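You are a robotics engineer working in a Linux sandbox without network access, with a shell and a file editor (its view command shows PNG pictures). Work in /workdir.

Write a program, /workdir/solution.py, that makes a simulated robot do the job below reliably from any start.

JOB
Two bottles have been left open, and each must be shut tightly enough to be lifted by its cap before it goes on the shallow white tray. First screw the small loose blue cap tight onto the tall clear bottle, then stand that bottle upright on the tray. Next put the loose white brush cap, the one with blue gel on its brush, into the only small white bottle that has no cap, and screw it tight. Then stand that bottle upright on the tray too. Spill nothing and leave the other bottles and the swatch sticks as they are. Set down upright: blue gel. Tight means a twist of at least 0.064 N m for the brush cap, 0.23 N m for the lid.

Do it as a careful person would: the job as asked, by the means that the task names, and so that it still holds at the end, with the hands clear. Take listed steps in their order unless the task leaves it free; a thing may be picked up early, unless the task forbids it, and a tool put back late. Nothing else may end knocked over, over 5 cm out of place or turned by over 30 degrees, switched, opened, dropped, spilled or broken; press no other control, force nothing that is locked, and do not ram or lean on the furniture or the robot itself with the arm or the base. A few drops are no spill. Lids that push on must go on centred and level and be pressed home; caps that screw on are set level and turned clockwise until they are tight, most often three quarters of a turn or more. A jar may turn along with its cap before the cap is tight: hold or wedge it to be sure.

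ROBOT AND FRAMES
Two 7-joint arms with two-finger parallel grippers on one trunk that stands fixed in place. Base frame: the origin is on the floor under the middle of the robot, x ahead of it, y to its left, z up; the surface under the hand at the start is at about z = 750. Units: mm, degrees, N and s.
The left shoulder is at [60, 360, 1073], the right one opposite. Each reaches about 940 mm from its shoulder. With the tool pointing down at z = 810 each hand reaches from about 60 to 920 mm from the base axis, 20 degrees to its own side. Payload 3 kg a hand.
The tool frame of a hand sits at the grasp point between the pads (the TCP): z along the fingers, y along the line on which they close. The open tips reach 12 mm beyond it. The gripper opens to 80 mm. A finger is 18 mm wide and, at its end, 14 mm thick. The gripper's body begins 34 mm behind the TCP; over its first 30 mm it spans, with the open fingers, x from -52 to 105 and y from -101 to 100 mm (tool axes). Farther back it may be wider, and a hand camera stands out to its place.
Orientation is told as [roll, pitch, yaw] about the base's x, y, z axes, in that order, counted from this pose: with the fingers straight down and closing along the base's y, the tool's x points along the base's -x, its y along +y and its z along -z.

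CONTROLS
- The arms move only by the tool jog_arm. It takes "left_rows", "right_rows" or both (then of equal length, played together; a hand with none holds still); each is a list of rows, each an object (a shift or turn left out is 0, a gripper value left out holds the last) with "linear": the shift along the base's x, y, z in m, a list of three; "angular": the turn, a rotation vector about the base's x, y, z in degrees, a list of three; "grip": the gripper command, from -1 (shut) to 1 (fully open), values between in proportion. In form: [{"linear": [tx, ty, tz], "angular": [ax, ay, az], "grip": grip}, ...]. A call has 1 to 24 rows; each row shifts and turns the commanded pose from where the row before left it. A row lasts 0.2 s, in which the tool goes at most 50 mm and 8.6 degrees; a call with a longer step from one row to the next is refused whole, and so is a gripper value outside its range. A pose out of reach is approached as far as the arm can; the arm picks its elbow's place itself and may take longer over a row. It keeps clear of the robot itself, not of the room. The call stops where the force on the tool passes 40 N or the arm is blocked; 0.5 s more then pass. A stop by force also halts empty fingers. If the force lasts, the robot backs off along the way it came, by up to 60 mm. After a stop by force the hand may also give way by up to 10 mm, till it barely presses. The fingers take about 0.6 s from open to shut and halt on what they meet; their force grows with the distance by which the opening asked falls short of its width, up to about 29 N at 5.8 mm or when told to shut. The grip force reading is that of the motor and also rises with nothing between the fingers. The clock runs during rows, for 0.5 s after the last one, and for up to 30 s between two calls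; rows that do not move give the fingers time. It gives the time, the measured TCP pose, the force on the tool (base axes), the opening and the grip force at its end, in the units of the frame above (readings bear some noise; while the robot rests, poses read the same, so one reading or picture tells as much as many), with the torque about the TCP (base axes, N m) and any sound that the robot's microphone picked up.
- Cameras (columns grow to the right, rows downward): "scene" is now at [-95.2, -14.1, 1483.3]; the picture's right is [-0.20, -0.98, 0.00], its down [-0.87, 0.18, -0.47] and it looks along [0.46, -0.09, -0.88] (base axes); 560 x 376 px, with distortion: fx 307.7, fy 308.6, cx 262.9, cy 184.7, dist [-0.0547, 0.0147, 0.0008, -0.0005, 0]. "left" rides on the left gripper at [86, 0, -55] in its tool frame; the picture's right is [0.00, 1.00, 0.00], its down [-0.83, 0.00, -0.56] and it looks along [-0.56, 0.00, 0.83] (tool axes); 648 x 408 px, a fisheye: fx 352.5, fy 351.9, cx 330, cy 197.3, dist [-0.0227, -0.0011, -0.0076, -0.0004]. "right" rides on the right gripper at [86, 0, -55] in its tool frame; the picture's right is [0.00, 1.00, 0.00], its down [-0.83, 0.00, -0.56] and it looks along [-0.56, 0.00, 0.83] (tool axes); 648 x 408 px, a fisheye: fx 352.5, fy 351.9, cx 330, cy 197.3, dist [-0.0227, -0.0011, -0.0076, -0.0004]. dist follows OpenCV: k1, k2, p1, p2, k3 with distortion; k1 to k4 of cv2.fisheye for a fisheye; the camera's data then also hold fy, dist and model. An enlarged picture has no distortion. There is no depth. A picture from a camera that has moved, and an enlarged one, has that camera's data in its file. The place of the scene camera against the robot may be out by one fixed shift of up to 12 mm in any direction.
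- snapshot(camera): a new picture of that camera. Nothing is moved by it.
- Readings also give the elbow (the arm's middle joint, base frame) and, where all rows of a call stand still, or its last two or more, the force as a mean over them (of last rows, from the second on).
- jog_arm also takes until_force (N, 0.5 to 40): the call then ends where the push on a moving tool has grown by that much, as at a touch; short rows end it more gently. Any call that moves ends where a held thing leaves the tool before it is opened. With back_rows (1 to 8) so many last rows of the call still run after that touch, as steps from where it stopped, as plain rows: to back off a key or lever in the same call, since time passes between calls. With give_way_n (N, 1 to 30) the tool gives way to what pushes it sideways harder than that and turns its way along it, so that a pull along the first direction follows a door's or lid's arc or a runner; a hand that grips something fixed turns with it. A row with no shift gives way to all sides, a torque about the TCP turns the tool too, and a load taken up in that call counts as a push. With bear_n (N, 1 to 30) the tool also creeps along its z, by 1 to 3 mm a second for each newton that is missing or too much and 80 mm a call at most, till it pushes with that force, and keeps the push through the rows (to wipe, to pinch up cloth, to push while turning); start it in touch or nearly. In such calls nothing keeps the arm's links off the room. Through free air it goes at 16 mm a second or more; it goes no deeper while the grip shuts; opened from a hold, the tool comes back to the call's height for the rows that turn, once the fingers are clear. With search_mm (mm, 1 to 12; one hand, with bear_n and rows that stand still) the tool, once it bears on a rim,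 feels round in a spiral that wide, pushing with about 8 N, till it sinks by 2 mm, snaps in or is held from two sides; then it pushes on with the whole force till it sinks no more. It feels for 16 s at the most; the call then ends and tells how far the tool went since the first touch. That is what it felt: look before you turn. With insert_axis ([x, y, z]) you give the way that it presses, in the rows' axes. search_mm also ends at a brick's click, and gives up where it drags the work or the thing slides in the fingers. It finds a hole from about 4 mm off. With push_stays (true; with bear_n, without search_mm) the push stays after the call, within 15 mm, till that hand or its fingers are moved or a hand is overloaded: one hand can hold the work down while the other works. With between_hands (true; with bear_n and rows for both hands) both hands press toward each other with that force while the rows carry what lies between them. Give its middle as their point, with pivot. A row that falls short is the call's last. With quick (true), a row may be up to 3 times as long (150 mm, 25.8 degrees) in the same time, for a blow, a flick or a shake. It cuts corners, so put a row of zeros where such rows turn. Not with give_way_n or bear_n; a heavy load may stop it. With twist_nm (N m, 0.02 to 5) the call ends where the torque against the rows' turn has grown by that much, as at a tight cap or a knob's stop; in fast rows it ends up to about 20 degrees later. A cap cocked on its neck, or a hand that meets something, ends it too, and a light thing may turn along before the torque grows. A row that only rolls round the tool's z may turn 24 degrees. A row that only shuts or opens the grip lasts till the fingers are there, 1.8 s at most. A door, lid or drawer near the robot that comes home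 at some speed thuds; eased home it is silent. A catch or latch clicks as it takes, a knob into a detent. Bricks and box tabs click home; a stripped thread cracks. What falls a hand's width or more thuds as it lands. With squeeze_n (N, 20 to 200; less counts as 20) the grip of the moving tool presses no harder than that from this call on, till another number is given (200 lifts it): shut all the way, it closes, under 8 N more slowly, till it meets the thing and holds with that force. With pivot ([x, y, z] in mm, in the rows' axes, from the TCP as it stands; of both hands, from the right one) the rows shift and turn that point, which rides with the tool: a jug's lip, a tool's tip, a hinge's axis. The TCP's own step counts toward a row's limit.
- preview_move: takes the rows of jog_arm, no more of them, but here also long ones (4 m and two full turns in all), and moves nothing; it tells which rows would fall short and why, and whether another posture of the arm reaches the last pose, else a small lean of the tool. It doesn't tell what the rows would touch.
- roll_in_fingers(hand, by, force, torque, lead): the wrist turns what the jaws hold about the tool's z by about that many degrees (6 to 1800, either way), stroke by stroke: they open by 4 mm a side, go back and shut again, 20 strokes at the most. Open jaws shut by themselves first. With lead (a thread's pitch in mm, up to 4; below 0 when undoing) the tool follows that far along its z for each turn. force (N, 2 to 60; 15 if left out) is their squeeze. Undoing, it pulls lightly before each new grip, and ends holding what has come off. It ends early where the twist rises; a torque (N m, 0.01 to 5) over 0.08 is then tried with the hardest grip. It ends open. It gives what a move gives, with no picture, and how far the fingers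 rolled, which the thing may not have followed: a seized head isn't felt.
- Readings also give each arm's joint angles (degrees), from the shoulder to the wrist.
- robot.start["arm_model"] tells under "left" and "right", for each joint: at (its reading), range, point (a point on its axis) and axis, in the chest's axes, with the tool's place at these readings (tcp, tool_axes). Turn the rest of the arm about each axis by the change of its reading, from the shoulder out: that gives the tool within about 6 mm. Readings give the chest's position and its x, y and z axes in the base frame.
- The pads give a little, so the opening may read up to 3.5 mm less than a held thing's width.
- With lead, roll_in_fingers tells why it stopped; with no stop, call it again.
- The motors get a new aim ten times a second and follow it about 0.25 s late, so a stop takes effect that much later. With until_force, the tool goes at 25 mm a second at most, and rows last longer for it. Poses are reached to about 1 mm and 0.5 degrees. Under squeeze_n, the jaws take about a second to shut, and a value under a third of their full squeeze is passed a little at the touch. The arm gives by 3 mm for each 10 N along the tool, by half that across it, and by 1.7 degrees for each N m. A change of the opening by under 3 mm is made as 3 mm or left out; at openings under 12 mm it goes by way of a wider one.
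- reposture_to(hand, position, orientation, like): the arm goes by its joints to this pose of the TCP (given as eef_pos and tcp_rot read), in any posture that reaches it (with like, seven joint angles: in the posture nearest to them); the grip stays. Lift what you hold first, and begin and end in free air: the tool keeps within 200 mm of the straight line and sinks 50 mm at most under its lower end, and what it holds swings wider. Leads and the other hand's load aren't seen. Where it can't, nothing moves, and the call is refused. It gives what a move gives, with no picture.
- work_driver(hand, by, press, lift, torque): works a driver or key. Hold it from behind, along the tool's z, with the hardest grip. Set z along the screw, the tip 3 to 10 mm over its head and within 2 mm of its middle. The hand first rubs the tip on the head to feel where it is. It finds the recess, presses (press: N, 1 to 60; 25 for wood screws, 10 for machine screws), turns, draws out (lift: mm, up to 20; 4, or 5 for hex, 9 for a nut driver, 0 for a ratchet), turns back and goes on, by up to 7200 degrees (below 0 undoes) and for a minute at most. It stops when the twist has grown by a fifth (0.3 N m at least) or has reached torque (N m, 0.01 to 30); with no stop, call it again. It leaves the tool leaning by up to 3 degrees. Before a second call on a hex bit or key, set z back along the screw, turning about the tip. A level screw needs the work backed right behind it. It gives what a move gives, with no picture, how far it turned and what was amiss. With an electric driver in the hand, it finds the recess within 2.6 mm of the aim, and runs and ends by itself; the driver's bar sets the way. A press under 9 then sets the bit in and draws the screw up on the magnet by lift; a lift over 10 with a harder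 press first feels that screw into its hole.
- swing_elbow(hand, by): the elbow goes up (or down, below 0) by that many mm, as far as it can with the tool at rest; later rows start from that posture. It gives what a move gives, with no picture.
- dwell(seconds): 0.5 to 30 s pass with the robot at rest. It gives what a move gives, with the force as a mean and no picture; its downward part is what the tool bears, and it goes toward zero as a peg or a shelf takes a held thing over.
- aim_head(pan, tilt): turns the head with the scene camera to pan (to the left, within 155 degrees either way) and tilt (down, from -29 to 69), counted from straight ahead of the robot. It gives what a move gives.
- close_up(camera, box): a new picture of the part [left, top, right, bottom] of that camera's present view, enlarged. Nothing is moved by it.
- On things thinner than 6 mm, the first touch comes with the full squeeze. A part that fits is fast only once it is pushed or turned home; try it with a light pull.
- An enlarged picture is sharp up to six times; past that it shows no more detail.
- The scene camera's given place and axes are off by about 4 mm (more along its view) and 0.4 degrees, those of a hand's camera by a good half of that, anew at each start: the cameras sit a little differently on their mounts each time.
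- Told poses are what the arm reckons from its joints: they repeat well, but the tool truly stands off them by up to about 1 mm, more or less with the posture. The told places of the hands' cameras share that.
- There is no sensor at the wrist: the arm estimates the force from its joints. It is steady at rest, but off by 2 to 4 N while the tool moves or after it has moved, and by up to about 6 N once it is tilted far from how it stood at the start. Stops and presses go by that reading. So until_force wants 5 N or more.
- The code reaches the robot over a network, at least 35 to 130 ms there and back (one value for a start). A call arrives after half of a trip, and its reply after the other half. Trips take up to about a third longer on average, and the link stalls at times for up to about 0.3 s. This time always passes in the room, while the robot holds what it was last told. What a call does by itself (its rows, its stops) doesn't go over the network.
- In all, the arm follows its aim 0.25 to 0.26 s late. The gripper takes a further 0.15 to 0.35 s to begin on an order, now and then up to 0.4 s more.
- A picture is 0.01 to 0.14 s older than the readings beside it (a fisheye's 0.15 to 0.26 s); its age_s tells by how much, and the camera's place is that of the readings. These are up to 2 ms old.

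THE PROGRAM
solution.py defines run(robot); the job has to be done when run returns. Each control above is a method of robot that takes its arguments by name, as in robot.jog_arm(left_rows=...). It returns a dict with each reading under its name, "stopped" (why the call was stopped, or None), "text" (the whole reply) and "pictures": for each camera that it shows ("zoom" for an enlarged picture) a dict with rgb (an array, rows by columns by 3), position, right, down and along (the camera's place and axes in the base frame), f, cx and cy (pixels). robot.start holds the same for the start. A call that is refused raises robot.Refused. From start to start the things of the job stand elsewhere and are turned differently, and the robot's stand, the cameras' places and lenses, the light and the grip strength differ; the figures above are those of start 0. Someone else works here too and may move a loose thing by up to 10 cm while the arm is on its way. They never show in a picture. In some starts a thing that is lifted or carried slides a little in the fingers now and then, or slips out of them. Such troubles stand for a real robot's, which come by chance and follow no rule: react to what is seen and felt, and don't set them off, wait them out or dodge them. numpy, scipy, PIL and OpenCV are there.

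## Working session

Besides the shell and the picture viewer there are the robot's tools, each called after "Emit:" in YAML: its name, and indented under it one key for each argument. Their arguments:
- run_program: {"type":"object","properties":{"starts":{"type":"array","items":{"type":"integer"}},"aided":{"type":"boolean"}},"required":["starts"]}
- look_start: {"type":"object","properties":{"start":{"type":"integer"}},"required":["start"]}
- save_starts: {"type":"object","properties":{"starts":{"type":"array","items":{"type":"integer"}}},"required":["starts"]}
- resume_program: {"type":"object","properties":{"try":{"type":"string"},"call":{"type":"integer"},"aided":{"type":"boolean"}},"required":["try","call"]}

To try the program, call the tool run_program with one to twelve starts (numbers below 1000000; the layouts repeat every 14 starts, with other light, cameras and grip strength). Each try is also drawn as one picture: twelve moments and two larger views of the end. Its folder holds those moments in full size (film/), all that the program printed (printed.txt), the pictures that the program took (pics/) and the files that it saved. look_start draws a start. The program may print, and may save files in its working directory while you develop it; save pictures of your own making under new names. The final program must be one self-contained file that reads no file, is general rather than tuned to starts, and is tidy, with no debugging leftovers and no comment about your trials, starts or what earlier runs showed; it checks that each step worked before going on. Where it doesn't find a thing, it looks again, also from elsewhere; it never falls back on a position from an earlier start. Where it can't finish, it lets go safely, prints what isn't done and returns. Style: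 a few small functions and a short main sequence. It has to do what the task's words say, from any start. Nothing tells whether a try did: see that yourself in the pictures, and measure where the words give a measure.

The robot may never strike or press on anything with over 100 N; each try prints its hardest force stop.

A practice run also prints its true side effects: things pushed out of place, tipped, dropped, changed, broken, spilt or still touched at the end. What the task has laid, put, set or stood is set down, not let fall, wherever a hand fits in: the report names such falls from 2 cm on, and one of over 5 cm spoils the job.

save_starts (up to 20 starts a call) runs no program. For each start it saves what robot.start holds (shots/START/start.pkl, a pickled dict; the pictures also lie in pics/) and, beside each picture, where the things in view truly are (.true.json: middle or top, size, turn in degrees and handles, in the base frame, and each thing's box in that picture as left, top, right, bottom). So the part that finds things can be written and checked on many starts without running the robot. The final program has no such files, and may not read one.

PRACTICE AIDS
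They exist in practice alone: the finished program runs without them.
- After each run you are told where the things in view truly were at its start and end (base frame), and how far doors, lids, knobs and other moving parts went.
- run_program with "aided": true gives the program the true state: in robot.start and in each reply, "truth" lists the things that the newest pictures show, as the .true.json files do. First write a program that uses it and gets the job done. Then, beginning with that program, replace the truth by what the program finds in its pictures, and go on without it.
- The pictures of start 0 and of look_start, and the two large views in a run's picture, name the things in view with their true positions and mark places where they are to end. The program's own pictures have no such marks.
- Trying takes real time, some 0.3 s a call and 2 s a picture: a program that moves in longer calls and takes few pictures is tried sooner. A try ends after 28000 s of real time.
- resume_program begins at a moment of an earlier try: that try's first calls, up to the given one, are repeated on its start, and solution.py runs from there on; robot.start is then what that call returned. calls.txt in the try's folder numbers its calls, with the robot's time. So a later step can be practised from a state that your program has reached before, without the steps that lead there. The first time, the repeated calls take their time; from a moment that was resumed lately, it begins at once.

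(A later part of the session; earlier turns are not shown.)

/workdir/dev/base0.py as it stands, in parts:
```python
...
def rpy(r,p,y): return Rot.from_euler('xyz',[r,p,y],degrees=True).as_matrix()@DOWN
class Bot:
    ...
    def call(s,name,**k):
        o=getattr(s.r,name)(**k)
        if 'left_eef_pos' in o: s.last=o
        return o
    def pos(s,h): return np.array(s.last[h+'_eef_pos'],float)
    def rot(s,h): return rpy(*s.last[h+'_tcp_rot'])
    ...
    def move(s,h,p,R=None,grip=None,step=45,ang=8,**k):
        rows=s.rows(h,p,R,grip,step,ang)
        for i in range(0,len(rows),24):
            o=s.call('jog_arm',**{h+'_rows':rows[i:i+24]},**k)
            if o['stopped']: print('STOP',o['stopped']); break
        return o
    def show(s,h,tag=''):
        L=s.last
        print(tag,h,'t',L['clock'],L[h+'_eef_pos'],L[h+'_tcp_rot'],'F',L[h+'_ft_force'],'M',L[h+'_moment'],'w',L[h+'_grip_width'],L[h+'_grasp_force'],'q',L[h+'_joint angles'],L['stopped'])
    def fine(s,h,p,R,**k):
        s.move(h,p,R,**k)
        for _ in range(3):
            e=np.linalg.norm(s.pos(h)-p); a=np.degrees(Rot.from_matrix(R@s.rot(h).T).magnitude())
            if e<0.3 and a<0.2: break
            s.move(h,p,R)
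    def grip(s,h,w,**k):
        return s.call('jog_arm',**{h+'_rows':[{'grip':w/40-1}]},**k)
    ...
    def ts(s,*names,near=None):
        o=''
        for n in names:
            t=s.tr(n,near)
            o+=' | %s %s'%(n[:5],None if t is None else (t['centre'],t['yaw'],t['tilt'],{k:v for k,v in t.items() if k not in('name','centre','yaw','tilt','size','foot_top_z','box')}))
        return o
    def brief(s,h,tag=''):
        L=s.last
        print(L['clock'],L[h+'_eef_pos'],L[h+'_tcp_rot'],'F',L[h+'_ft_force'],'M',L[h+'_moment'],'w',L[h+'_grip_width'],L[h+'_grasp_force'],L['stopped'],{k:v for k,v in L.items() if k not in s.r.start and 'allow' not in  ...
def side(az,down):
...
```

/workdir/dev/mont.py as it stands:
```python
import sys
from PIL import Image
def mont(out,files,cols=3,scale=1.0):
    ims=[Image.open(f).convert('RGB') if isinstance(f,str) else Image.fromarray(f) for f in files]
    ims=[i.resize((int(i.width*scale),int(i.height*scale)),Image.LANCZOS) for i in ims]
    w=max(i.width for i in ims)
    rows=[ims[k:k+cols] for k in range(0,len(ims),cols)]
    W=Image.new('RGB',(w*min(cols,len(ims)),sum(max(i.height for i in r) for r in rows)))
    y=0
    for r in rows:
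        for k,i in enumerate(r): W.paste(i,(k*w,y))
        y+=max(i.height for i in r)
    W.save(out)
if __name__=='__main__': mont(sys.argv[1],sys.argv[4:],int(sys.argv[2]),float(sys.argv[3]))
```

```bash
cd /workdir; grep -v -E "^(left|right)_|^chest|^head" runs/005_start1/printed.txt | sed -e "s/{'left_mean[^}]*}//" -e 's/\.0,/,/g' -e 's/{}//g' | cut -c1-230 | head -60;  P=runs/005_start1/pics; python3 dev/mont.py v/a.png 3 0.8 $(ls $P/*.png | grep -v 000_)
```

```text
 right t 4.1 [410.8, -95.5, 949.3] [85, 90, -25.2] F [2.9, -0.7, 0.1] M [0.21, -0.08, 0.55] w 79.9 0.1 q [13.7, 2.3, 2.6, 162.9, 125.6, 81.1, 11.9] None
 right t 8.0 [420.3, -66.7, 820.0] [-69.5, 89.8, -179.2] F [1.9, -0.5, -0.8] M [0.35, -0.14, 0.28] w 79.9 0.1 q [14.3, 32.7, 3.6, 149.3, 127.1, 89.5, -2.4] None
 right t 12.4 [450.3, 18, 820.0] [20.5, 89.7, -89.5] F [1.1, -1.2, -1.9] M [0.39, -0.14, 0.44] w 79.9 0.1 q [20.3, 35.7, 8.9, 139.2, 137.3, 82.2, -0.3] None
14.3 [450.4, 18, 820.1] [9.9, 89.7, -100.0] F [1.6, -0.9, -1.4] M [0.36, -0.13, 0.48] w 52.8 42.7 None   | lid ([400, 180, 758.0], -90, 0, ) | clean ([451, 18, 824.0], 153, 0, )
 left t 20.6 [400, 179.3, 950.2] [0, 0, 109.8] F [-0.4, 1.7, 0.4] M [-0.27, -0.16, 0.09] w 79.9 0.1 q [-22.3, -26.3, 53.5, 155.5, 30.2, 45, 115.6] None
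[350, -20.0]
 left t 28.5 [399.8, 180.3, 949.4] [-0.3, 0.2, -70.2] F [-0.4, 0.5, 0.6] M [0.06, -0.45, 0.2] w 79.9 0.0 q [7.6, -17.8, 21.5, 156.7, 10.1, 40.6, -49.8] None
 left t 32.6 [400.5, 180.2, 790.8] [0.1, 0.1, -70.2] F [-1.9, 0.5, 1.2] M [-0.05, -0.32, 0.19] w 48.0 0.0 q [8, 13.8, 15.1, 156.7, -20.1, 10.6, -27.7] None
36.6 [400, 180.3, 764.7] [0.1, 0.1, -69.7] F [-0.5, -0.3, 0.4] M [-0.16, -0.07, 0.19] w 48.0 0.0 None   | lid ([400, 180, 758.0], -90, 0, ) | clean ([451, 18, 824.0], 153, 0, )
38.5 [400.1, 180.2, 764.7] [0.1, 0.1, -69.7] F [-0.4, 0, 0.3] M [-0.2, -0.07, 0.2] w 26.4 42.4 None   | lid ([400, 180, 758.0], -90, 0, ) | clean ([451, 18, 824.0], 153, 0, )
42.5 [400.1, 179.5, 929.7] [0.2, 0.3, -70.4] F [-1.5, 0.1, 1.3] M [-0.07, -0.33, 0.39] w 26.4 42.8 None   | lid ([400, 179, 923.0], -91, 0, ) | clean ([450, 18, 824.0], 153, 0, )
51.2 [451.5, 17.1, 924.0] [-0.3, -0.2, 80.4] F [-0.7, 2.3, 1.5] M [-0.08, 0.02, 0.28] w 26.4 43.4 None   | lid ([452, 17, 917.0], 60, 0, ) | clean ([450, 18, 824.0], 153, 0, )
 left t 51.2 [451.5, 17.1, 924.0] [-0.3, -0.2, 80.4] F [-0.7, 2.3, 1.5] M [-0.08, 0.02, 0.28] w 26.4 43.4 q [-61.7, -37.7, 100.8, 129.5, 47.9, 53.4, 89.0] None
STOP stopped in row 9 (left hand): the force on the tool changed by as much as was asked; the commanded pose now lies on the row's line, as far along as the tool got
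54.2 [452, 18.1, 912.8] [-0.3, -0.2, 80.4] F [-0.6, -0.1, 0.1] M [-0.25, -0.12, 0.33] w 26.4 43.5 stopped in row 9 (left hand): the force on the tool changed by as much as was asked; the commanded pose now lies on the row's line, 
55.4 [450.9, 18.1, 912.9] [-0.3, -0.2, 80.4] F [-0.9, -0.3, 0.4] M [-0.09, 0.09, 0.13] w 26.4 42.5 None  
56.6 [450.9, 18.1, 912.9] [-0.3, -0.2, 80.4] F [-0.9, -0.2, 0.5] M [-0.09, 0.08, 0.14] w 26.4 42.3 None  
57.7 [450.9, 18.1, 912.9] [-0.3, -0.2, 80.4] F [-0.9, -0.3, 0.4] M [-0.1, 0.09, 0.13] w 26.4 43.0 None  
58.9 [450.9, 18.1, 912.9] [-0.3, -0.2, 80.4] F [-0.9, -0.3, 0.4] M [-0.1, 0.08, 0.12] w 26.4 42.5 None  
60.0 [450.9, 18.1, 912.9] [-0.3, -0.2, 80.4] F [-1, -0.3, 0.4] M [-0.1, 0.08, 0.13] w 26.4 42.9 None  
62.5 [451, 18.7, 905.9] [-0.2, -0.1, 50.2] F [-0.2, 0.6, 0.4] M [-0.13, -0.29, 0.28] w 26.4 42.8 None   | lid ([451, 19, 899.0], 29, 0, ) | clean ([451, 18, 824.0], 152, 0, )
64.1 [451.5, 18.3, 903.1] [-0.1, -0.1, 20.4] F [-3, 1.3, 4.7] M [-0.07, -0.2, 0.29] w 26.4 42.8 None   | lid ([451, 18, 896.0], -1, 0, ) | clean ([451, 18, 824.0], 152, 0, )
65.8 [451.5, 18, 902.8] [-0.1, -0.1, -9.8] F [-2.6, 2.6, 5.7] M [-0.23, -0.17, 0.11] w 26.4 43.6 None   | lid ([451, 18, 896.0], -31, 0, ) | clean ([451, 18, 824.0], 152, 0, )
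67.8 [451.2, 18, 902.3] [-0.1, -0.2, -39.8] F [-2.1, 2.6, 3.3] M [-0.15, -0.17, 0.32] w 26.4 43.2 None   | lid ([451, 18, 896.0], -61, 0, ) | clean ([451, 18, 824.0], 152, 0, )
69.5 [451.3, 18, 902.0] [-0.2, -0.3, -69.5] F [-1.2, 2.3, 6.0] M [-0.05, -0.02, 0.25] w 26.4 43.1 None   | lid ([451, 18, 895.0], -91, 0, ) | clean ([451, 18, 824.0], 152, 0, )
71.1 [451.1, 18.3, 901.7] [-0.2, -0.4, -99.7] F [-2.1, 0.8, 3.8] M [-0.22, -0.27, 0.39] w 26.4 42.8 None   | lid ([451, 18, 895.0], -121, 0, ) | clean ([451, 18, 824.0], 152, 0, )
72.8 [451.1, 18.2, 901.3] [-0.1, -0.5, -129.6] F [-2.4, 1.8, 7.2] M [-0.15, -0.03, 0.19] w 26.4 42.9 None   | lid ([451, 18, 895.0], -151, 0, ) | clean ([451, 18, 824.0], 152, 0, )
74.4 [450.9, 18, 901.0] [-0.1, -0.5, -159.6] F [-1.3, 2.7, 3.3] M [-0.13, -0.2, 0.16] w 26.4 42.8 None   | lid ([451, 18, 894.0], 179, 0, ) | clean ([451, 18, 824.0], 152, 0, )
76.1 [450.9, 18, 900.7] [0, -0.5, 170.3] F [-2.9, 1.7, 3.0] M [-0.06, -0.19, 0.27] w 26.4 43.0 None   | lid ([451, 18, 894.0], 149, 0, ) | clean ([451, 18, 824.0], 152, 0, )
78.0 [451.1, 18.3, 900.4] [0, -0.4, 140.6] F [-1.5, 2.5, 4.6] M [-0.22, -0.15, 0.51] w 26.4 42.6 None   | lid ([451, 18, 894.0], 119, 0, ) | clean ([451, 18, 824.0], 151, 0, )
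86.2 [451.5, 18.1, 899.1] [-0.1, -0.2, 77.7] F [-1, -0.7, 0.9] M [-0.04, -0.23, 0.01] w 26.6 42.4 stopped in row 2 (left hand): the torque grew by the amount asked; the commanded pose is now the measured one {'stopped in row 2 (le
clock: 86.2
left joints allow a turn about the tool's z of: [320, -40.0]
stopped in row 2 (left hand): the torque grew by the amount asked; the commanded pose is now the measured one
87.9 [451.3, 18.1, 899.1] [-0.2, -0.2, 77.6] F [-1.1, -0.2, 1.0] M [0.01, -0.27, 0.0] w 26.6 43.0 None   | lid ([451, 18, 894.0], 118, 0, ) | clean ([451, 18, 824.0], 152, 0, )
89.5 [451.3, 18.1, 899.1] [-0.2, -0.2, 77.6] F [-0.9, -0.3, 0.8] M [0.02, -0.26, -0.01] w 26.6 42.8 None   | lid ([451, 18, 894.0], 118, 0, ) | clean ([451, 18, 824.0], 152, 0, )
91.2 [451.3, 18.1, 899.1] [-0.2, -0.2, 77.6] F [-0.9, -0.2, 1.0] M [0.01, -0.25, 0.0] w 26.6 42.3 None   | lid ([451, 18, 894.0], 118, 0, ) | clean ([451, 18, 824.0], 152, 0, )
92.5 [451.3, 18, 899.1] [-0.2, -0.2, 78.1] F [-0.4, -0.2, 0.6] M [-0.08, -0.22, 0.3] w 44.6 0.1 None   | lid ([451, 18, 894.0], 117, 0, ) | clean ([451, 18, 824.0], 151, 0, )
94.2 [451.3, 18.1, 899.1] [-0.2, -0.2, 78.1] F [-0.3, -0.3, 0.7] M [-0.06, -0.21, 0.3] w 44.6 0.1 None   | lid ([451, 18, 894.0], 117, 0, ) | clean ([451, 18, 824.0], 151, 0, )
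```

View /workdir/v/a.png

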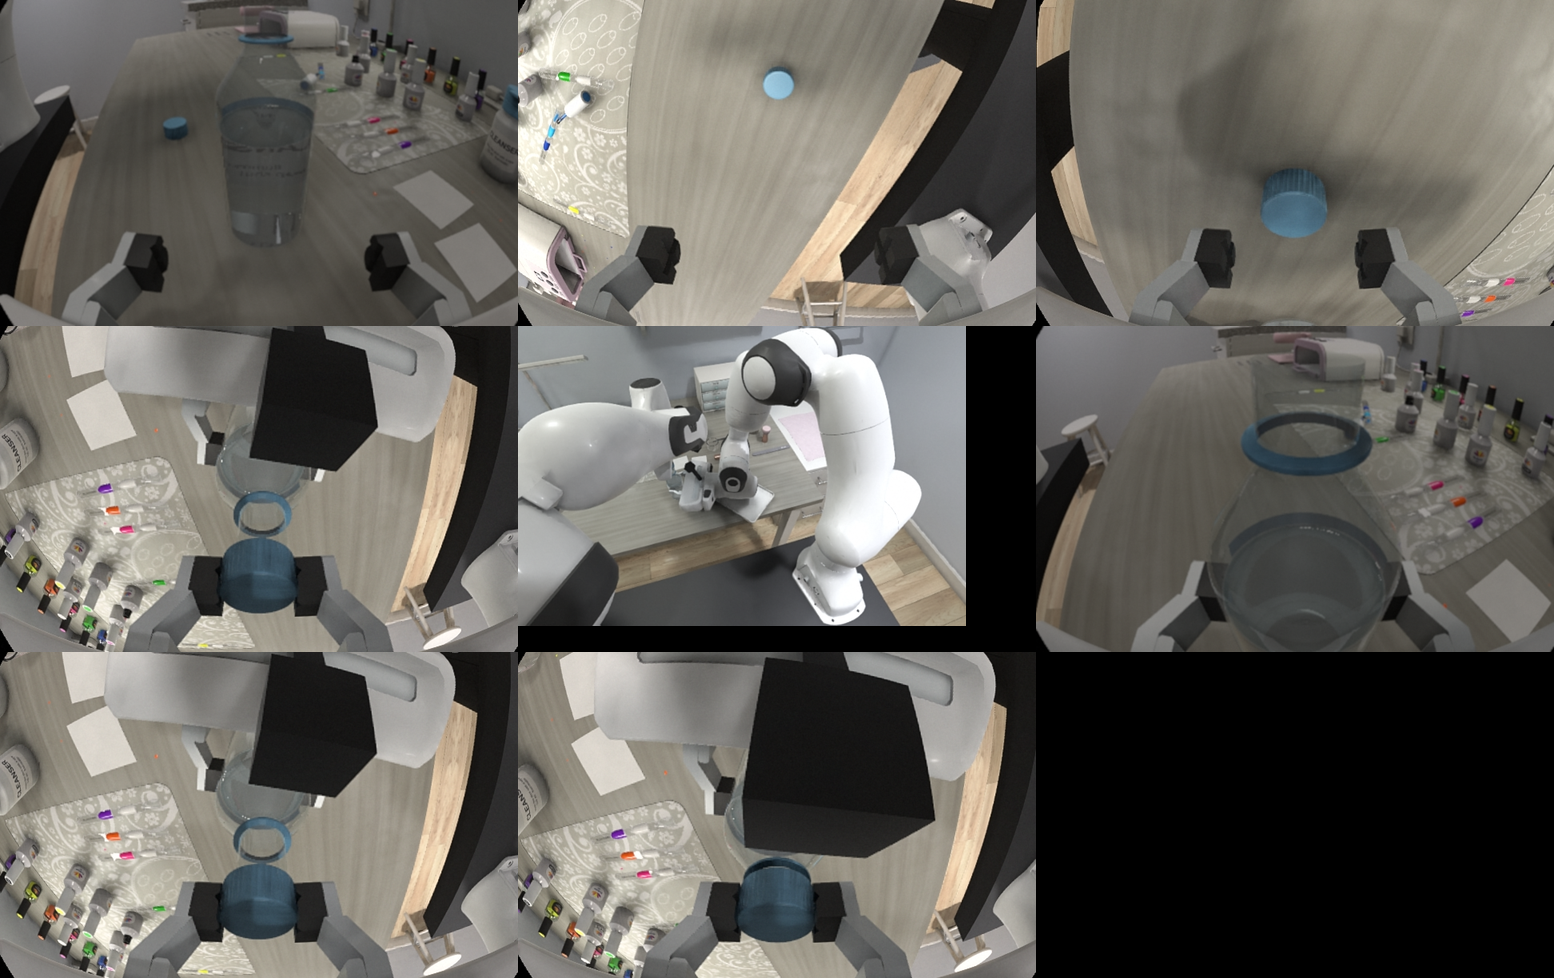

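```bash
cd /workdir; sed -n 55,64p runs/005_start1/calls.txt; python3 - <<'EOF'
s=open('dev/base0.py').read()
s=s.replace("L['stopped'],{k:v for k,v in L.items() if k not in s.r.start and 'allow' not in k},tag)","(L['stopped'] or '')[11:70],{k:v for k,v in L.items() if not k.startswith(('left','right','stopped','chest','head','truth','pictures','text','clock'))} or '',tag)")
s=s.replace("None if t is None else (t['centre'],t['yaw'],t['tilt'],{k:v for k,v in t.items() if k not in('name','centre','yaw','tilt','size','foot_top_z','box')}))","None if t is None else '%d,%d,%d y%d t%d'%(*t['centre'],t['yaw'],t['tilt']))")
open('dev/base0.py','w').write(s)
EOF
cat dev/base0.py > solution.py; cat >> solution.py <<'EOF'
def run(robot):
    b=Bot(robot)
    N=('lid','cleanser refill bottle')
    def p(): 
        L=b.last; print(L['left_tcp_rot'][2],'ML',L['left_moment'][2],'MR',L['right_moment'][2],'Fz',L['left_ft_force'][2],L['left_grasp_force'],b.ts(*N),{k:v for k,v in L.items() if not k.startswith(('left','right','chest','head','truth','pictures','text','clock'))})
    p()
    for i in range(20):
        o=b.call('jog_arm',left_rows=[{'angular':[0,0,-3]}]); p()
    b.grip('left',45); p()
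    b.call('jog_arm',left_rows=[{'angular':[0,0,20]}]*12); p()
    b.grip('left',0); p()
    for i in range(8):
        o=b.call('jog_arm',left_rows=[{'angular':[0,0,-5]}]*3); p()
    b.grip('left',45); p()
    b.call('jog_arm',left_rows=[{'linear':[0,0,.03]}]*2)
    for d in ([.3,0,0],[-.3,0,0],[0,.3,0],[0,-.3,0]):
        print(d,end=' ')
        for i in range(7):
            b.call('jog_arm',left_rows=[{'linear':list(np.array(d)/1000)}]); print(b.pos('left'),end=' ')
        print()
    for i in range(3):
        b.call('jog_arm',left_rows=[{}]); print(b.pos('left'),end=' ')
EOF
```

```text
55 71.1 s jog_arm
56 72.8 s jog_arm
57 74.4 s jog_arm
58 76.1 s jog_arm
59 78.0 s jog_arm
60 79.7 s jog_arm
61 83.4 s jog_arm
62 85.2 s jog_arm
63 86.2 s jog_arm
64 87.9 s dwell
```

Emit:
resume_program:
  try: "runs/005_start1"
  call: 57
  aided: true

```text
start 1: the program ran to its end; ended at 137 s after 64 calls; force stops 0; side effects: cleanser bottle is still touched; picture: runs/006_start1/film.png
truly, at the start (base frame, mm): cleanser refill bottle middle [451.0, 18.0, 824.0], turned 153.0 degrees; white swatch tray middle [374.0, -210.0, 756.0], turned -143.0 degrees; blue gel bottle middle [704.0, 261.0, 777.0], turned -4.0 degrees; brush cap middle [628.0, 276.0, 760.0], turned -47.0 degrees; lid middle [400.0, 180.0, 758.0], turned -90.0 degrees; remover dispenser lid middle [742.0, -125.0, 850.0], turned to 0.0 degrees (shut 0.0, open 125.0); green swatch stick middle [631.0, 237.0, 753.0], turned -177.0 degrees; drill switch middle [585.0, -209.0, 773.0], slid to 0.0 (shut 0.0, open 7.0); blue swatch stick middle [686.0, 342.0, 753.0], turned -119.0 degrees; cleanser dispenser lid middle [732.0, -25.0, 850.0], turned to 0.0 degrees (shut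 0.0, open 125.0); yellow swatch stick middle [645.0, 476.0, 753.0], turned 179.0 degrees; nail drill middle [585.0, -220.0, 760.0], turned -90.0 degrees; brush cap middle [731.0, 204.0, 793.0], turned -117.0 degrees; glass brush dish middle [655.0, -165.0, 768.0], turned -90.0 degrees; buffing block middle [645.0, -260.0, 762.0], turned -86.0 degrees; drill bit middle [585.0, -305.0, 760.0], turned to -0.0 degrees (shut 0.0, open 360.0)
truly, at the end (base frame, mm): cleanser refill bottle middle [450.0, 16.0, 824.0], turned 153.0 degrees; white swatch tray middle [374.0, -210.0, 756.0], turned -143.0 degrees; blue gel bottle middle [704.0, 261.0, 777.0], turned -4.0 degrees; lid middle [450.0, 16.0, 894.0], turned 115.0 degrees; lint-free wipe middle [606.0, -16.0, 750.0], its own corners [[572.0, 13.0, 750.0], [578.0, -49.0, 750.0], [640.0, -45.0, 750.0], [634.0, 17.0, 750.0]], 100% lying open; purple swatch stick middle [626.0, 65.0, 753.0], turned -178.0 degrees; lint-free wipe middle [589.0, -91.0, 750.0], its own corners [[561.0, -56.0, 750.0], [555.0, -118.0, 751.0], [617.0, -126.0, 750.0], [623.0, -64.0, 751.0]], 100% lying open; orange swatch stick middle [632.0, 97.0, 753.0], turned 178.0 degrees; pink swatch stick middle [628.0, 128.0, 753.0], turned -179.0 degrees; drill switch middle [585.0, -209.0, 773.0], slid to 0.0 (shut 0.0, open 7.0); nail drill middle [585.0, -220.0, 760.0], turned -90.0 degrees; glass brush dish middle [655.0, -165.0, 768.0], turned -90.0 degrees; cleanser dispenser lid middle [732.0, -25.0, 850.0], turned to 0.0 degrees (shut 0.0, open 125.0); green swatch stick middle [631.0, 237.0, 753.0], turned -177.0 degrees; cleanser dispenser middle [735.0, -25.0, 800.0], turned -90.0 degrees; brush cap middle [628.0, 276.0, 760.0], turned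 -47.0 degrees
truly, parts that move: remover dispenser lid turns from 0 (shut) to 125 (open) degrees: 0 at the start, 0 to 0 on the way, 0 at the end; drill switch slides from 0 (shut) to 7 (open) mm: 0 at the start, 0 to 0 on the way, 0 at the end; cleanser dispenser lid turns from 0 (shut) to 125 (open) degrees: 0 at the start, 0 to 0 on the way, 0 at the end; drill bit turns from 0 (shut) to 360 (open) degrees: -0 at the start, -0 to -0 on the way, -0 at the end
an 451,18,824 y152 t0 {'stopped': None}
152.5 ML 0.42 MR 0.36 Fz 3.4 42.9  | lid 451,18,894 y131 t0 | clean 451,18,824 y152 t0 {'stopped': None}
149.8 ML 0.35 MR 0.35 Fz 3.3 43.0  | lid 451,18,894 y128 t0 | clean 451,18,824 y152 t0 {'stopped': None}
146.6 ML 0.25 MR 0.38 Fz 3.9 43.4  | lid 451,18,894 y125 t0 | clean 451,18,824 y151 t0 {'stopped': None}
143.7 ML 0.53 MR 0.24 Fz 4.8 42.9  | lid 451,18,894 y122 t0 | clean 451,18,824 y151 t0 {'stopped': None}
140.7 ML 0.64 MR 0.2 Fz 4.7 42.8  | lid 451,18,894 y119 t0 | clean 451,18,824 y151 t0 {'stopped': None}
140.6 ML 0.12 MR 0.46 Fz 0.4 0.1  | lid 451,18,894 y120 t0 | clean 451,18,824 y152 t0 {'stopped': None}
20.5 ML -0.04 MR 0.45 Fz -2.5 0.1  | lid 451,18,894 y120 t0 | clean 451,18,824 y152 t0 {'stopped': None}
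20.4 ML 0.0 MR 0.43 Fz -1.4 43.2  | lid 451,18,894 y120 t0 | clean 451,18,824 y152 t0 {'stopped': None}
6.3 ML 0.73 MR -0.09 Fz 0.9 43.2  | lid 451,19,894 y108 t0 | clean 451,18,824 y147 t0 {'stopped': None}
-9.0 ML 0.53 MR -0.07 Fz -1.0 43.1  | lid 449,18,894 y114 t1 | clean 449,17,824 y153 t1 {'stopped': None}
-23.7 ML 0.71 MR -0.16 Fz 0.7 42.7  | lid 450,18,894 y114 t1 | clean 450,17,824 y152 t1 {'stopped': None}
-39.1 ML 0.68 MR 0.15 Fz -0.5 43.0  | lid 451,17,894 y114 t1 | clean 451,17,824 y153 t1 {'stopped': None}
-54.1 ML 0.69 MR 0.25 Fz -0.6 42.7  | lid 452,17,894 y114 t1 | clean 451,16,824 y153 t1 {'stopped': None}
-68.5 ML 0.78 MR -0.21 Fz 0.7 43.3  | lid 451,16,894 y113 t0 | clean 451,16,824 y152 t0 {'stopped': None}
-84.0 ML 0.73 MR 0.07 Fz 0.5 43.2  | lid 451,16,894 y114 t0 | clean 450,16,824 y153 t0 {'stopped': None}
-98.8 ML 0.87 MR -0.15 Fz 0.2 43.4  | lid 451,16,894 y113 t0 | clean 451,16,824 y152 t0 {'stopped': None}
-99.7 ML 0.18 MR 0.58 Fz 0.5 0.1  | lid 450,16,894 y115 t0 | clean 450,16,824 y154 t0 {'stopped': None}
[0.3, 0, 0] [451.2  17.7 959.6] [451.9  18.3 959.4] [452.   18.4 959.4] [452.9  18.1 959.5] [452.9  18.  959.5] [452.9  18.  959.5] [452.9  18.  959.5] 
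[-0.3, 0, 0] [452.9  18.  959.5] [452.9  18.  959.5] [452.9  18.  959.5] [452.9  18.  959.5] [451.8  18.3 959.7] [451.9  18.3 959.7] [451.9  18.3 959.7] 
[0, 0.3, 0] [451.9  18.3 959.7] [451.9  18.3 959.7] [451.3  19.4 959.4] [451.4  19.4 959.5] [451.4  19.4 959.5] [451.7  20.5 959.4] [451.7  20.5 959.4] 
[0, -0.3, 0] [451.7  20.5 959.4] [451.4  19.2 959.5] [451.5  19.9 959.7] [451.1  18.8 959.8] [451.2  18.8 959.8] [451.2  18.8 959.8] [451.2  18.8 959.8] 
[451.2  18.8 959.8] [451.2  18.8 959.8] [451.2  18.8 959.8]
```

```bash
cd /workdir; head -18 runs/006_start1/printed.txt | cut -c1-80; grep -c -i "sound\|crack" runs/006_start1/printed.txt
```

```text
-159.6 ML 0.16 MR 0.45 Fz 3.3 43.0  | lid 451,18,894 y179 t0 | clean 451,18,824 
-163.0 ML 0.31 MR 0.34 Fz 3.6 43.4  | lid 451,18,894 y176 t0 | clean 451,18,824 
-165.7 ML 0.2 MR 0.35 Fz 3.0 42.7  | lid 451,18,894 y173 t0 | clean 451,18,824 y
-168.8 ML 0.28 MR 0.48 Fz 3.1 43.2  | lid 451,18,894 y170 t0 | clean 451,18,824 
-171.7 ML 0.21 MR 0.48 Fz 4.0 43.0  | lid 451,18,894 y167 t0 | clean 451,18,824 
-174.7 ML 0.09 MR 0.48 Fz 5.3 42.7  | lid 451,18,894 y164 t0 | clean 451,18,824 
-177.8 ML 0.18 MR 0.61 Fz 3.5 43.0  | lid 451,18,894 y161 t0 | clean 451,18,824 
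179.3 ML 0.2 MR 0.61 Fz 4.1 43.1  | lid 451,18,894 y158 t0 | clean 451,18,824 y1
176.0 ML 0.17 MR 0.54 Fz 2.3 43.4  | lid 451,18,894 y155 t0 | clean 451,18,824 y
173.5 ML 0.09 MR 0.54 Fz 3.9 43.4  | lid 451,18,894 y152 t0 | clean 451,18,824 y
170.4 ML 0.24 MR 0.65 Fz 4.1 42.7  | lid 451,18,894 y149 t0 | clean 451,18,824 y
167.3 ML 0.21 MR 0.64 Fz 2.8 42.8  | lid 451,18,894 y146 t0 | clean 451,18,824 y
164.5 ML 0.06 MR 0.59 Fz 2.6 43.4  | lid 451,18,894 y143 t0 | clean 451,18,824 y
161.5 ML 0.38 MR 0.53 Fz 4.4 42.8  | lid 451,18,894 y140 t0 | clean 451,18,824 y
158.3 ML 0.26 MR 0.52 Fz 4.5 43.1  | lid 451,18,894 y137 t0 | clean 451,18,824 y
155.3 ML 0.33 MR 0.49 Fz 5.0 43.3  | lid 451,18,894 y134 t0 | clean 451,18,824 y
152.5 ML 0.42 MR 0.36 Fz 3.4 42.9  | lid 451,18,894 y131 t0 | clean 451,18,824 y
149.8 ML 0.35 MR 0.35 Fz 3.3 43.0  | lid 451,18,894 y128 t0 | clean 451,18,824 y
0
```

```bash
cd /workdir; cat >> dev/base0.py <<'EOF'
def project(p,X):
    v=np.atleast_2d(X)-p['position']; x,y,z=v@p['right'],v@p['down'],v@p['along']
    fy=p.get('fy',p['f']); k=p.get('dist')
    if p.get('model')=='fisheye':
        r=np.hypot(x,y)+1e-9; t=np.arctan2(r,z); td=t*(1+k[0]*t**2+k[1]*t**4+k[2]*t**6+k[3]*t**8); a,b=x/r*td,y/r*td
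    else:
        a,b=x/z,y/z
        if k is not None:
            r2=a*a+b*b; g=1+k[0]*r2+k[1]*r2*r2+k[4]*r2**3
            a,b=a*g+2*k[2]*a*b+k[3]*(r2+2*a*a), b*g+k[2]*(r2+2*b*b)+2*k[3]*a*b
    return np.c_[p['f']*a+p['cx'],fy*b+p['cy']]
def zoom(b,cam,X,half):
    p=dict(b.r.start['pictures'][cam]) if cam in b.r.start.get('pictures',{}) else None
    if cam!='scene':
        R=b.rot(cam); p=dict(f=352.5,fy=351.9,cx=330,cy=197.3,dist=[-0.0227,-0.0011,-0.0076,-0.0004],model='fisheye',position=b.pos(cam)+R@[86,0,-55],right=R@[0,1,0],down=R@[-.828,0,-.561],along=R@[-.561,0,.828])
    u=project(p,X)[0]; h=half*p['f']/np.linalg.norm(np.array(X)-p['position'])
    return b.call('close_up',camera=cam,box=[int(max(0,u[0]-h)),int(max(0,u[1]-h)),int(min(648,u[0]+h)),int(min(408,u[1]+h))])['pictures']['zoom']
EOF
cat dev/base0.py > solution.py; cat >> solution.py <<'EOF'
def run(robot):
    b=Bot(robot)
    G=np.array([704,261.]); C=np.array([628,276,760.5]); az=43; d=np.array([np.cos(np.radians(az)),np.sin(np.radians(az)),0])
    def p(t=''): b.brief('left',t+b.ts('brush cap','blue gel bottle',near=b.pos('left')))
    R=rpy(0,40,az-180); T=C-d*18+[0,0,8]
    b.move('left',T+[0,0,150],R,grip=-0.2); b.show('left')
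    b.fine('left',T+[0,0,25],R); b.show('left')
    b.call('snapshot',camera='left'); zoom(b,'left',C,45)
    b.fine('left',T,R,step=5); p('down')
    b.grip('left',0,squeeze_n=25); p('shut')
    zoom(b,'left',C,45)
    b.move('left',T+[0,0,110],R,step=25); p('up')
    R1=rpy(0,-50,-45)
    off=R1@R.T@(C-T)  # cap middle from TCP
    b.move('left',T+[0,0,130],rpy(0,-50,az-180)); b.show('left')
    b.move('left',T+[0,0,130],R1); b.show('left')
    b.fine('left',np.r_[G,804+35+8]-off,R1,step=20); b.show('left')
    b.call('snapshot',camera='left'); p('over')
    zoom(b,'scene',np.r_[G,820],120)
    zoom(b,'left',np.r_[G,820],45)
    for z in (830,815,808,803,798,795):
        o=b.move('left',np.r_[G,z]-off,R1,step=4,until_force=6); p('in')
        if z==808: zoom(b,'left',np.r_[G,800],35)
        if o['stopped']: break
    zoom(b,'left',np.r_[G,800],35)
    b.grip('left',34); p('open')
    b.move('left',b.pos('left')-R1[:,2]*40); p('back')
    b.move('left',b.pos('left')+[0,0,50]); 
    b.move('left',np.r_[G,880],rpy(0,0,-45))
    b.fine('left',np.r_[G,850],rpy(0,0,70)); b.show('left')
    zoom(b,'left',np.r_[G,800],40)
    b.fine('left',np.r_[G,820],rpy(0,0,70),step=10); p('at')
    b.grip('left',0,squeeze_n=20); p('shut')
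    for k in range(2):
      for i in range(9):
        o=b.call('jog_arm',left_rows=[{'angular':[0,0,-6]}]*5,bear_n=8); p()
      b.grip('left',34); p('open')
      b.call('jog_arm',left_rows=[{'angular':[0,0,18]}]*15)
      b.grip('left',0); p('shut')
    zoom(b,'left',np.r_[G,800],40)
EOF
```

```text
(no output)
```

Emit:
run_program:
  starts: [1]
  aided: true

```text
start 1: the program ran to its end; ended at 98 s after 70 calls; force stops 0; side effects: gel blue/cap is still touched; picture: runs/007_start1/film.png
truly, at the start (base frame, mm): cleanser refill bottle middle [451.0, 18.0, 824.0], turned 153.0 degrees; white swatch tray middle [374.0, -210.0, 756.0], turned -143.0 degrees; blue gel bottle middle [704.0, 261.0, 777.0], turned -4.0 degrees; brush cap middle [628.0, 276.0, 760.0], turned -47.0 degrees; lid middle [400.0, 180.0, 758.0], turned -90.0 degrees; remover dispenser lid middle [742.0, -125.0, 850.0], turned to 0.0 degrees (shut 0.0, open 125.0); green swatch stick middle [631.0, 237.0, 753.0], turned -177.0 degrees; drill switch middle [585.0, -209.0, 773.0], slid to 0.0 (shut 0.0, open 7.0); blue swatch stick middle [686.0, 342.0, 753.0], turned -119.0 degrees; cleanser dispenser lid middle [732.0, -25.0, 850.0], turned to 0.0 degrees (shut 0.0, open 125.0); yellow swatch stick middle [645.0, 476.0, 753.0], turned 179.0 degrees; nail drill middle [585.0, -220.0, 760.0], turned -90.0 degrees; brush cap middle [731.0, 204.0, 793.0], turned -117.0 degrees; glass brush dish middle [655.0, -165.0, 768.0], turned -90.0 degrees; buffing block middle [645.0, -260.0, 762.0], turned -86.0 degrees; drill bit middle [585.0, -305.0, 760.0], turned to -0.0 degrees (shut 0.0, open 360.0)
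truly, at the end (base frame, mm): cleanser refill bottle middle [451.0, 18.0, 824.0], turned 153.0 degrees; white swatch tray middle [374.0, -210.0, 756.0], turned -143.0 degrees; blue gel bottle middle [704.0, 261.0, 778.0], turned -23.0 degrees; brush cap middle [704.0, 261.0, 794.0], turned -151.0 degrees; flowered work mat middle [708.0, 270.0, 751.0], turned -90.0 degrees; brush cap middle [731.0, 204.0, 793.0], turned -117.0 degrees; green gel bottle middle [731.0, 204.0, 777.0], turned -117.0 degrees; blue swatch stick middle [686.0, 342.0, 753.0], turned -119.0 degrees; brush cap middle [775.0, 325.0, 793.0], turned -102.0 degrees; green swatch stick middle [630.0, 237.0, 753.0], turned -177.0 degrees; pink gel bottle middle [775.0, 325.0, 777.0], turned -102.0 degrees; brush cap middle [744.0, 151.0, 793.0], turned -50.0 degrees; yellow gel bottle middle [744.0, 151.0, 777.0], turned -50.0 degrees; brush cap middle [838.0, 250.0, 793.0], turned -74.0 degrees; white gel bottle middle [838.0, 250.0, 777.0], turned -74.0 degrees; pink swatch stick middle [628.0, 128.0, 753.0], turned -179.0 degrees
truly, parts that move: remover dispenser lid turns from 0 (shut) to 125 (open) degrees: 0 at the start, 0 to 0 on the way, 0 at the end; drill switch slides from 0 (shut) to 7 (open) mm: 0 at the start, 0 to 0 on the way, 0 at the end; cleanser dispenser lid turns from 0 (shut) to 125 (open) degrees: 0 at the start, 0 to 0 on the way, 0 at the end; drill bit turns from 0 (shut) to 360 (open) degrees: -0 at the start, -0 to -0 on the way, -0 at the end
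, 8.9] M [-0.13, -0.41, 0.12] w 17.8 21.2    | brush 705,260,796 y179 t0 | blue  705,260,777 y-12 t0
66.6 [705.0, 260.3, 819.2] [0.1, 0.3, -170.2] F [0.1, 1.3, 9.2] M [-0.29, -0.26, 0.24] w 17.8 21.4    | brush 704,260,796 y149 t1 | blue  704,260,777 y-12 t1
68.3 [704.8, 260.2, 818.9] [0.1, 0.2, 160.0] F [1.1, 0.8, 8.7] M [-0.34, 0.25, 0.15] w 17.8 21.3    | brush 704,260,795 y120 t1 | blue  704,260,777 y-12 t1
69.9 [704.6, 260.3, 819.0] [0.1, 0.2, 160.0] F [0.5, 1.4, 0.5] M [-0.23, 0.14, 0.16] w 33.6 0.0   open | brush 704,260,795 y120 t0 | blue  704,260,777 y-12 t0
75.5 [704.1, 260.9, 815.0] [0.1, 0.1, 69.7] F [-1.2, 0.6, -0.9] M [-0.09, -0.39, 0.09] w 18.0 17.1   shut | brush 704,260,796 y119 t0 | blue  704,260,777 y-12 t0
77.1 [704.6, 260.6, 814.2] [-0.4, -0.2, 40.0] F [-1.5, 1.4, 6.2] M [-0.14, -0.09, 0.07] w 18.0 16.9    | brush 704,260,795 y90 t0 | blue  704,260,777 y-13 t0
78.9 [705.1, 260.2, 814.0] [-0.2, -0.1, 10.0] F [-3.0, 1.1, 8.7] M [-0.33, -0.35, 0.04] w 18.0 16.7    | brush 704,260,795 y59 t0 | blue  704,260,777 y-14 t0
80.5 [705.1, 260.1, 813.8] [-0.2, -0.3, -20.3] F [-1.3, 2.2, 8.4] M [-0.19, -0.02, 0.21] w 18.0 17.0    | brush 704,260,795 y29 t0 | blue  704,260,777 y-14 t0
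82.2 [704.9, 259.7, 813.8] [-0.1, -0.4, -50.0] F [-3.0, 0.0, 10.9] M [-0.01, -0.01, 0.01] w 18.0 16.7    | brush 705,260,795 y-1 t0 | blue  705,260,777 y-14 t0
83.9 [704.7, 260.2, 813.7] [-0.1, -0.3, -80.1] F [-2.5, -2.2, 5.9] M [-0.07, -0.23, 0.09] w 18.0 16.5    | brush 705,261,794 y-31 t0 | blue  704,261,777 y-16 t0
85.5 [704.5, 260.7, 813.3] [0.1, -0.2, -110.0] F [-1.4, -1.2, 7.4] M [0.07, -0.19, 0.17] w 18.0 16.1    | brush 705,261,794 y-61 t0 | blue  705,261,777 y-16 t0
87.2 [704.3, 260.7, 813.1] [0.0, 0.1, -140.0] F [-2.8, 1.3, 7.8] M [-0.05, -0.39, 0.28] w 18.0 16.3    | brush 705,261,794 y-91 t0 | blue  705,261,777 y-16 t0
88.8 [704.2, 260.9, 812.9] [-0.1, 0.2, -169.9] F [-2.1, 0.0, 7.3] M [-0.05, -0.26, 0.28] w 18.0 16.5    | brush 705,261,794 y-121 t0 | blue  705,261,777 y-17 t0
90.6 [705.0, 260.4, 812.6] [-0.2, 0.0, 159.9] F [-1.9, 1.3, 9.1] M [-0.32, -0.23, 0.19] w 17.8 21.3    | brush 706,260,794 y-151 t0 | blue  706,260,777 y-22 t0
92.2 [705.1, 260.5, 812.7] [-0.2, -0.1, 159.9] F [-0.3, 0.9, 1.5] M [-0.18, -0.13, 0.22] w 33.8 0.0   open | brush 706,261,794 y-151 t0 | blue  706,261,777 y-22 t0
98.0 [703.8, 261.0, 808.3] [-0.2, -0.3, 69.9] F [0.0, 0.7, -1.3] M [-0.01, -0.04, 0.24] w 18.0 16.8   shut | brush 704,261,794 y-151 t1 | blue  704,261,778 y-23 t1
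```

```bash
cd /workdir; head -28 runs/007_start1/printed.txt | cut -c1-230;  P=runs/007_start1/pics; python3 dev/mont.py v/a.png 4 0.7 $(ls $P/*.png | grep -v 000_)
```

```text
 left t 4.3 [614.6, 263.6, 918.0] [0.0, 40.1, -137.0] F [-1.2, 0.4, 0.2] M [-0.05, -0.45, 0.07] w 32.4 0.0 q [4.5, 12.5, 10.1, 131.2, -74.1, 36.4, -60.5] None
 left t 8.2 [614.4, 263.6, 793.6] [0.1, 40.2, -136.9] F [-1.3, -1.2, -0.8] M [0.1, -0.42, 0.02] w 32.4 0.1 q [7.3, 29.9, 6.7, 125.0, -91.4, 35.3, -41.3] None
13.1 [615.0, 263.6, 768.6] [0.1, 40.1, -137.2] F [-2.1, 0.0, -0.7] M [-0.05, -0.42, 0.06] w 32.4 0.2   down | brush 628,276,760 y-47 t91 | blue  704,261,777 y-4 t0
14.8 [615.0, 263.6, 768.6] [0.1, 40.1, -137.2] F [-2.1, -0.1, -0.6] M [-0.05, -0.41, 0.06] w 17.5 25.9   shut | brush 628,275,760 y-48 t91 | blue  704,261,777 y-4 t0
16.7 [615.0, 263.9, 878.0] [-0.6, 39.9, -137.3] F [-1.0, -0.9, -1.5] M [0.07, -0.33, -0.01] w 17.5 25.4   up | brush 628,275,870 y-48 t90 | blue  704,261,777 y-4 t0
 left t 19.7 [615.3, 263.8, 899.0] [0.2, -50.0, -137.3] F [1.1, 2.3, 0.0] M [-0.32, -0.1, 0.24] w 17.5 25.6 q [-29.3, 43.1, 34.9, 93.8, 12.0, 85.3, -136.8] None
 left t 22.9 [614.5, 263.9, 898.4] [0.1, -49.6, -44.9] F [0.1, 4.0, -0.4] M [-0.13, -0.17, 0.01] w 17.5 25.6 q [-42.4, 22.8, 52.3, 131.1, 106.6, 14.5, -145.8] None
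 left t 27.3 [698.2, 266.2, 865.8] [-0.8, -49.9, -44.4] F [-1.9, 2.3, -0.8] M [-0.18, -0.11, 0.04] w 17.5 25.7 q [-34.1, 38.3, 45.6, 115.3, 90.7, 9.4, -136.7] None
27.3 [698.2, 266.2, 865.8] [-0.8, -49.9, -44.4] F [-1.9, 2.3, -0.8] M [-0.18, -0.11, 0.04] w 17.5 25.7   over | brush 704,260,848 y30 t1 | blue  704,261,777 y-4 t0
29.5 [698.3, 266.8, 847.8] [0.1, -50.0, -44.7] F [-1.1, 2.3, 1.1] M [-0.19, -0.04, 0.07] w 17.5 25.3   in | brush 704,261,830 y30 t1 | blue  704,261,777 y-4 t0
30.9 [697.9, 267.7, 832.6] [0.0, -50.0, -45.2] F [-1.8, 0.7, 1.7] M [0.03, -0.06, 0.25] w 17.5 25.9   in | brush 704,262,815 y30 t1 | blue  704,261,777 y-4 t0
32.0 [698.6, 265.9, 826.4] [0.1, -50.0, -45.2] F [-0.4, 2.8, 1.3] M [-0.3, 0.15, 0.06] w 17.5 25.6   in | brush 704,260,809 y30 t1 | blue  704,261,777 y-4 t0
33.2 [698.2, 266.4, 820.5] [0.1, -50.0, -44.7] F [0.8, 2.1, 1.9] M [0.03, 0.03, 0.14] w 17.5 25.7   in | brush 704,261,803 y30 t1 | blue  704,261,777 y-4 t0
34.2 [698.3, 266.6, 816.2] [0.1, -50.0, -45.3] F [-1.1, 1.1, 1.7] M [0.05, -0.01, 0.27] w 17.5 25.3   in | brush 704,261,799 y30 t1 | blue  704,261,777 y-4 t0
35.1 [698.5, 267.0, 815.2] [0.0, -50.1, -45.2] F [-1.3, 2.3, 5.4] M [-0.31, -0.04, 0.26] w 17.5 25.5   in | brush 704,261,798 y30 t1 | blue  704,261,778 y-4 t1
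36.9 [698.4, 267.0, 815.3] [0.0, -50.0, -45.2] F [-0.6, 1.5, 0.7] M [-0.19, -0.02, 0.29] w 34.6 0.1   open | brush 704,262,797 y30 t0 | blue  704,262,777 y-4 t0
37.8 [677.0, 288.7, 838.8] [0.0, -50.0, -45.1] F [-0.2, 1.8, -0.3] M [0.09, -0.13, 0.07] w 34.6 0.1   back | brush 704,262,797 y30 t0 | blue  704,262,777 y-4 t0
 left t 47.2 [704.2, 261.1, 850.0] [0.1, -0.2, 70.1] F [-1.8, 0.1, -0.7] M [0.02, -0.34, 0.13] w 34.6 0.1 q [33.3, 37.9, -26.9, 103.0, 23.1, 44.6, 64.7] None
51.5 [703.9, 260.7, 821.2] [-0.2, -0.2, 69.8] F [-0.2, -0.1, -0.6] M [0.17, -0.35, 0.33] w 34.6 0.0   at | brush 704,262,797 y30 t0 | blue  704,262,777 y-4 t0
53.4 [703.8, 260.7, 821.0] [-0.2, -0.2, 69.8] F [-0.4, -0.1, -0.6] M [0.19, -0.36, 0.33] w 17.8 16.7   shut | brush 704,262,797 y30 t0 | blue  704,262,777 y-4 t0
55.0 [704.4, 261.0, 820.7] [0.0, -0.2, 40.0] F [-5.1, 0.6, 8.8] M [0.06, 0.02, -0.06] w 17.8 21.1    | brush 705,262,797 y0 t0 | blue  705,262,777 y-6 t0
56.7 [704.5, 261.3, 820.2] [0.0, -0.6, 9.9] F [-0.8, 1.6, 10.7] M [-0.14, -0.13, 0.33] w 17.8 20.8    | brush 706,261,797 y-30 t0 | blue  706,262,777 y-8 t0
58.4 [704.6, 261.5, 820.1] [0.2, -0.4, -20.0] F [-0.4, 2.5, 8.1] M [-0.17, -0.33, 0.28] w 17.8 20.9    | brush 706,261,797 y-60 t0 | blue  706,261,777 y-8 t0
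60.0 [705.2, 261.9, 819.9] [0.0, -0.4, -50.2] F [-0.8, 3.2, 7.1] M [-0.11, -0.06, 0.33] w 17.8 21.0    | brush 706,261,796 y-91 t0 | blue  706,261,777 y-9 t0
61.6 [705.3, 261.5, 819.8] [0.4, -0.1, -80.0] F [1.7, 1.5, 7.3] M [-0.03, -0.27, 0.41] w 17.8 21.6    | brush 706,260,796 y-120 t1 | blue  706,260,778 y-10 t1
63.3 [705.7, 261.0, 819.5] [0.1, 0.1, -110.0] F [0.9, 2.0, 8.3] M [-0.1, -0.29, 0.12] w 17.8 21.2    | brush 705,260,796 y-150 t1 | blue  706,260,777 y-11 t1
65.0 [705.6, 260.6, 819.2] [0.0, -0.1, -140.2] F [0.4, -0.1, 8.9] M [-0.13, -0.41, 0.12] w 17.8 21.2    | brush 705,260,796 y179 t0 | blue  705,260,777 y-12 t0
66.6 [705.0, 260.3, 819.2] [0.1, 0.3, -170.2] F [0.1, 1.3, 9.2] M [-0.29, -0.26, 0.24] w 17.8 21.4    | brush 704,260,796 y149 t1 | blue  704,260,777 y-12 t1
```

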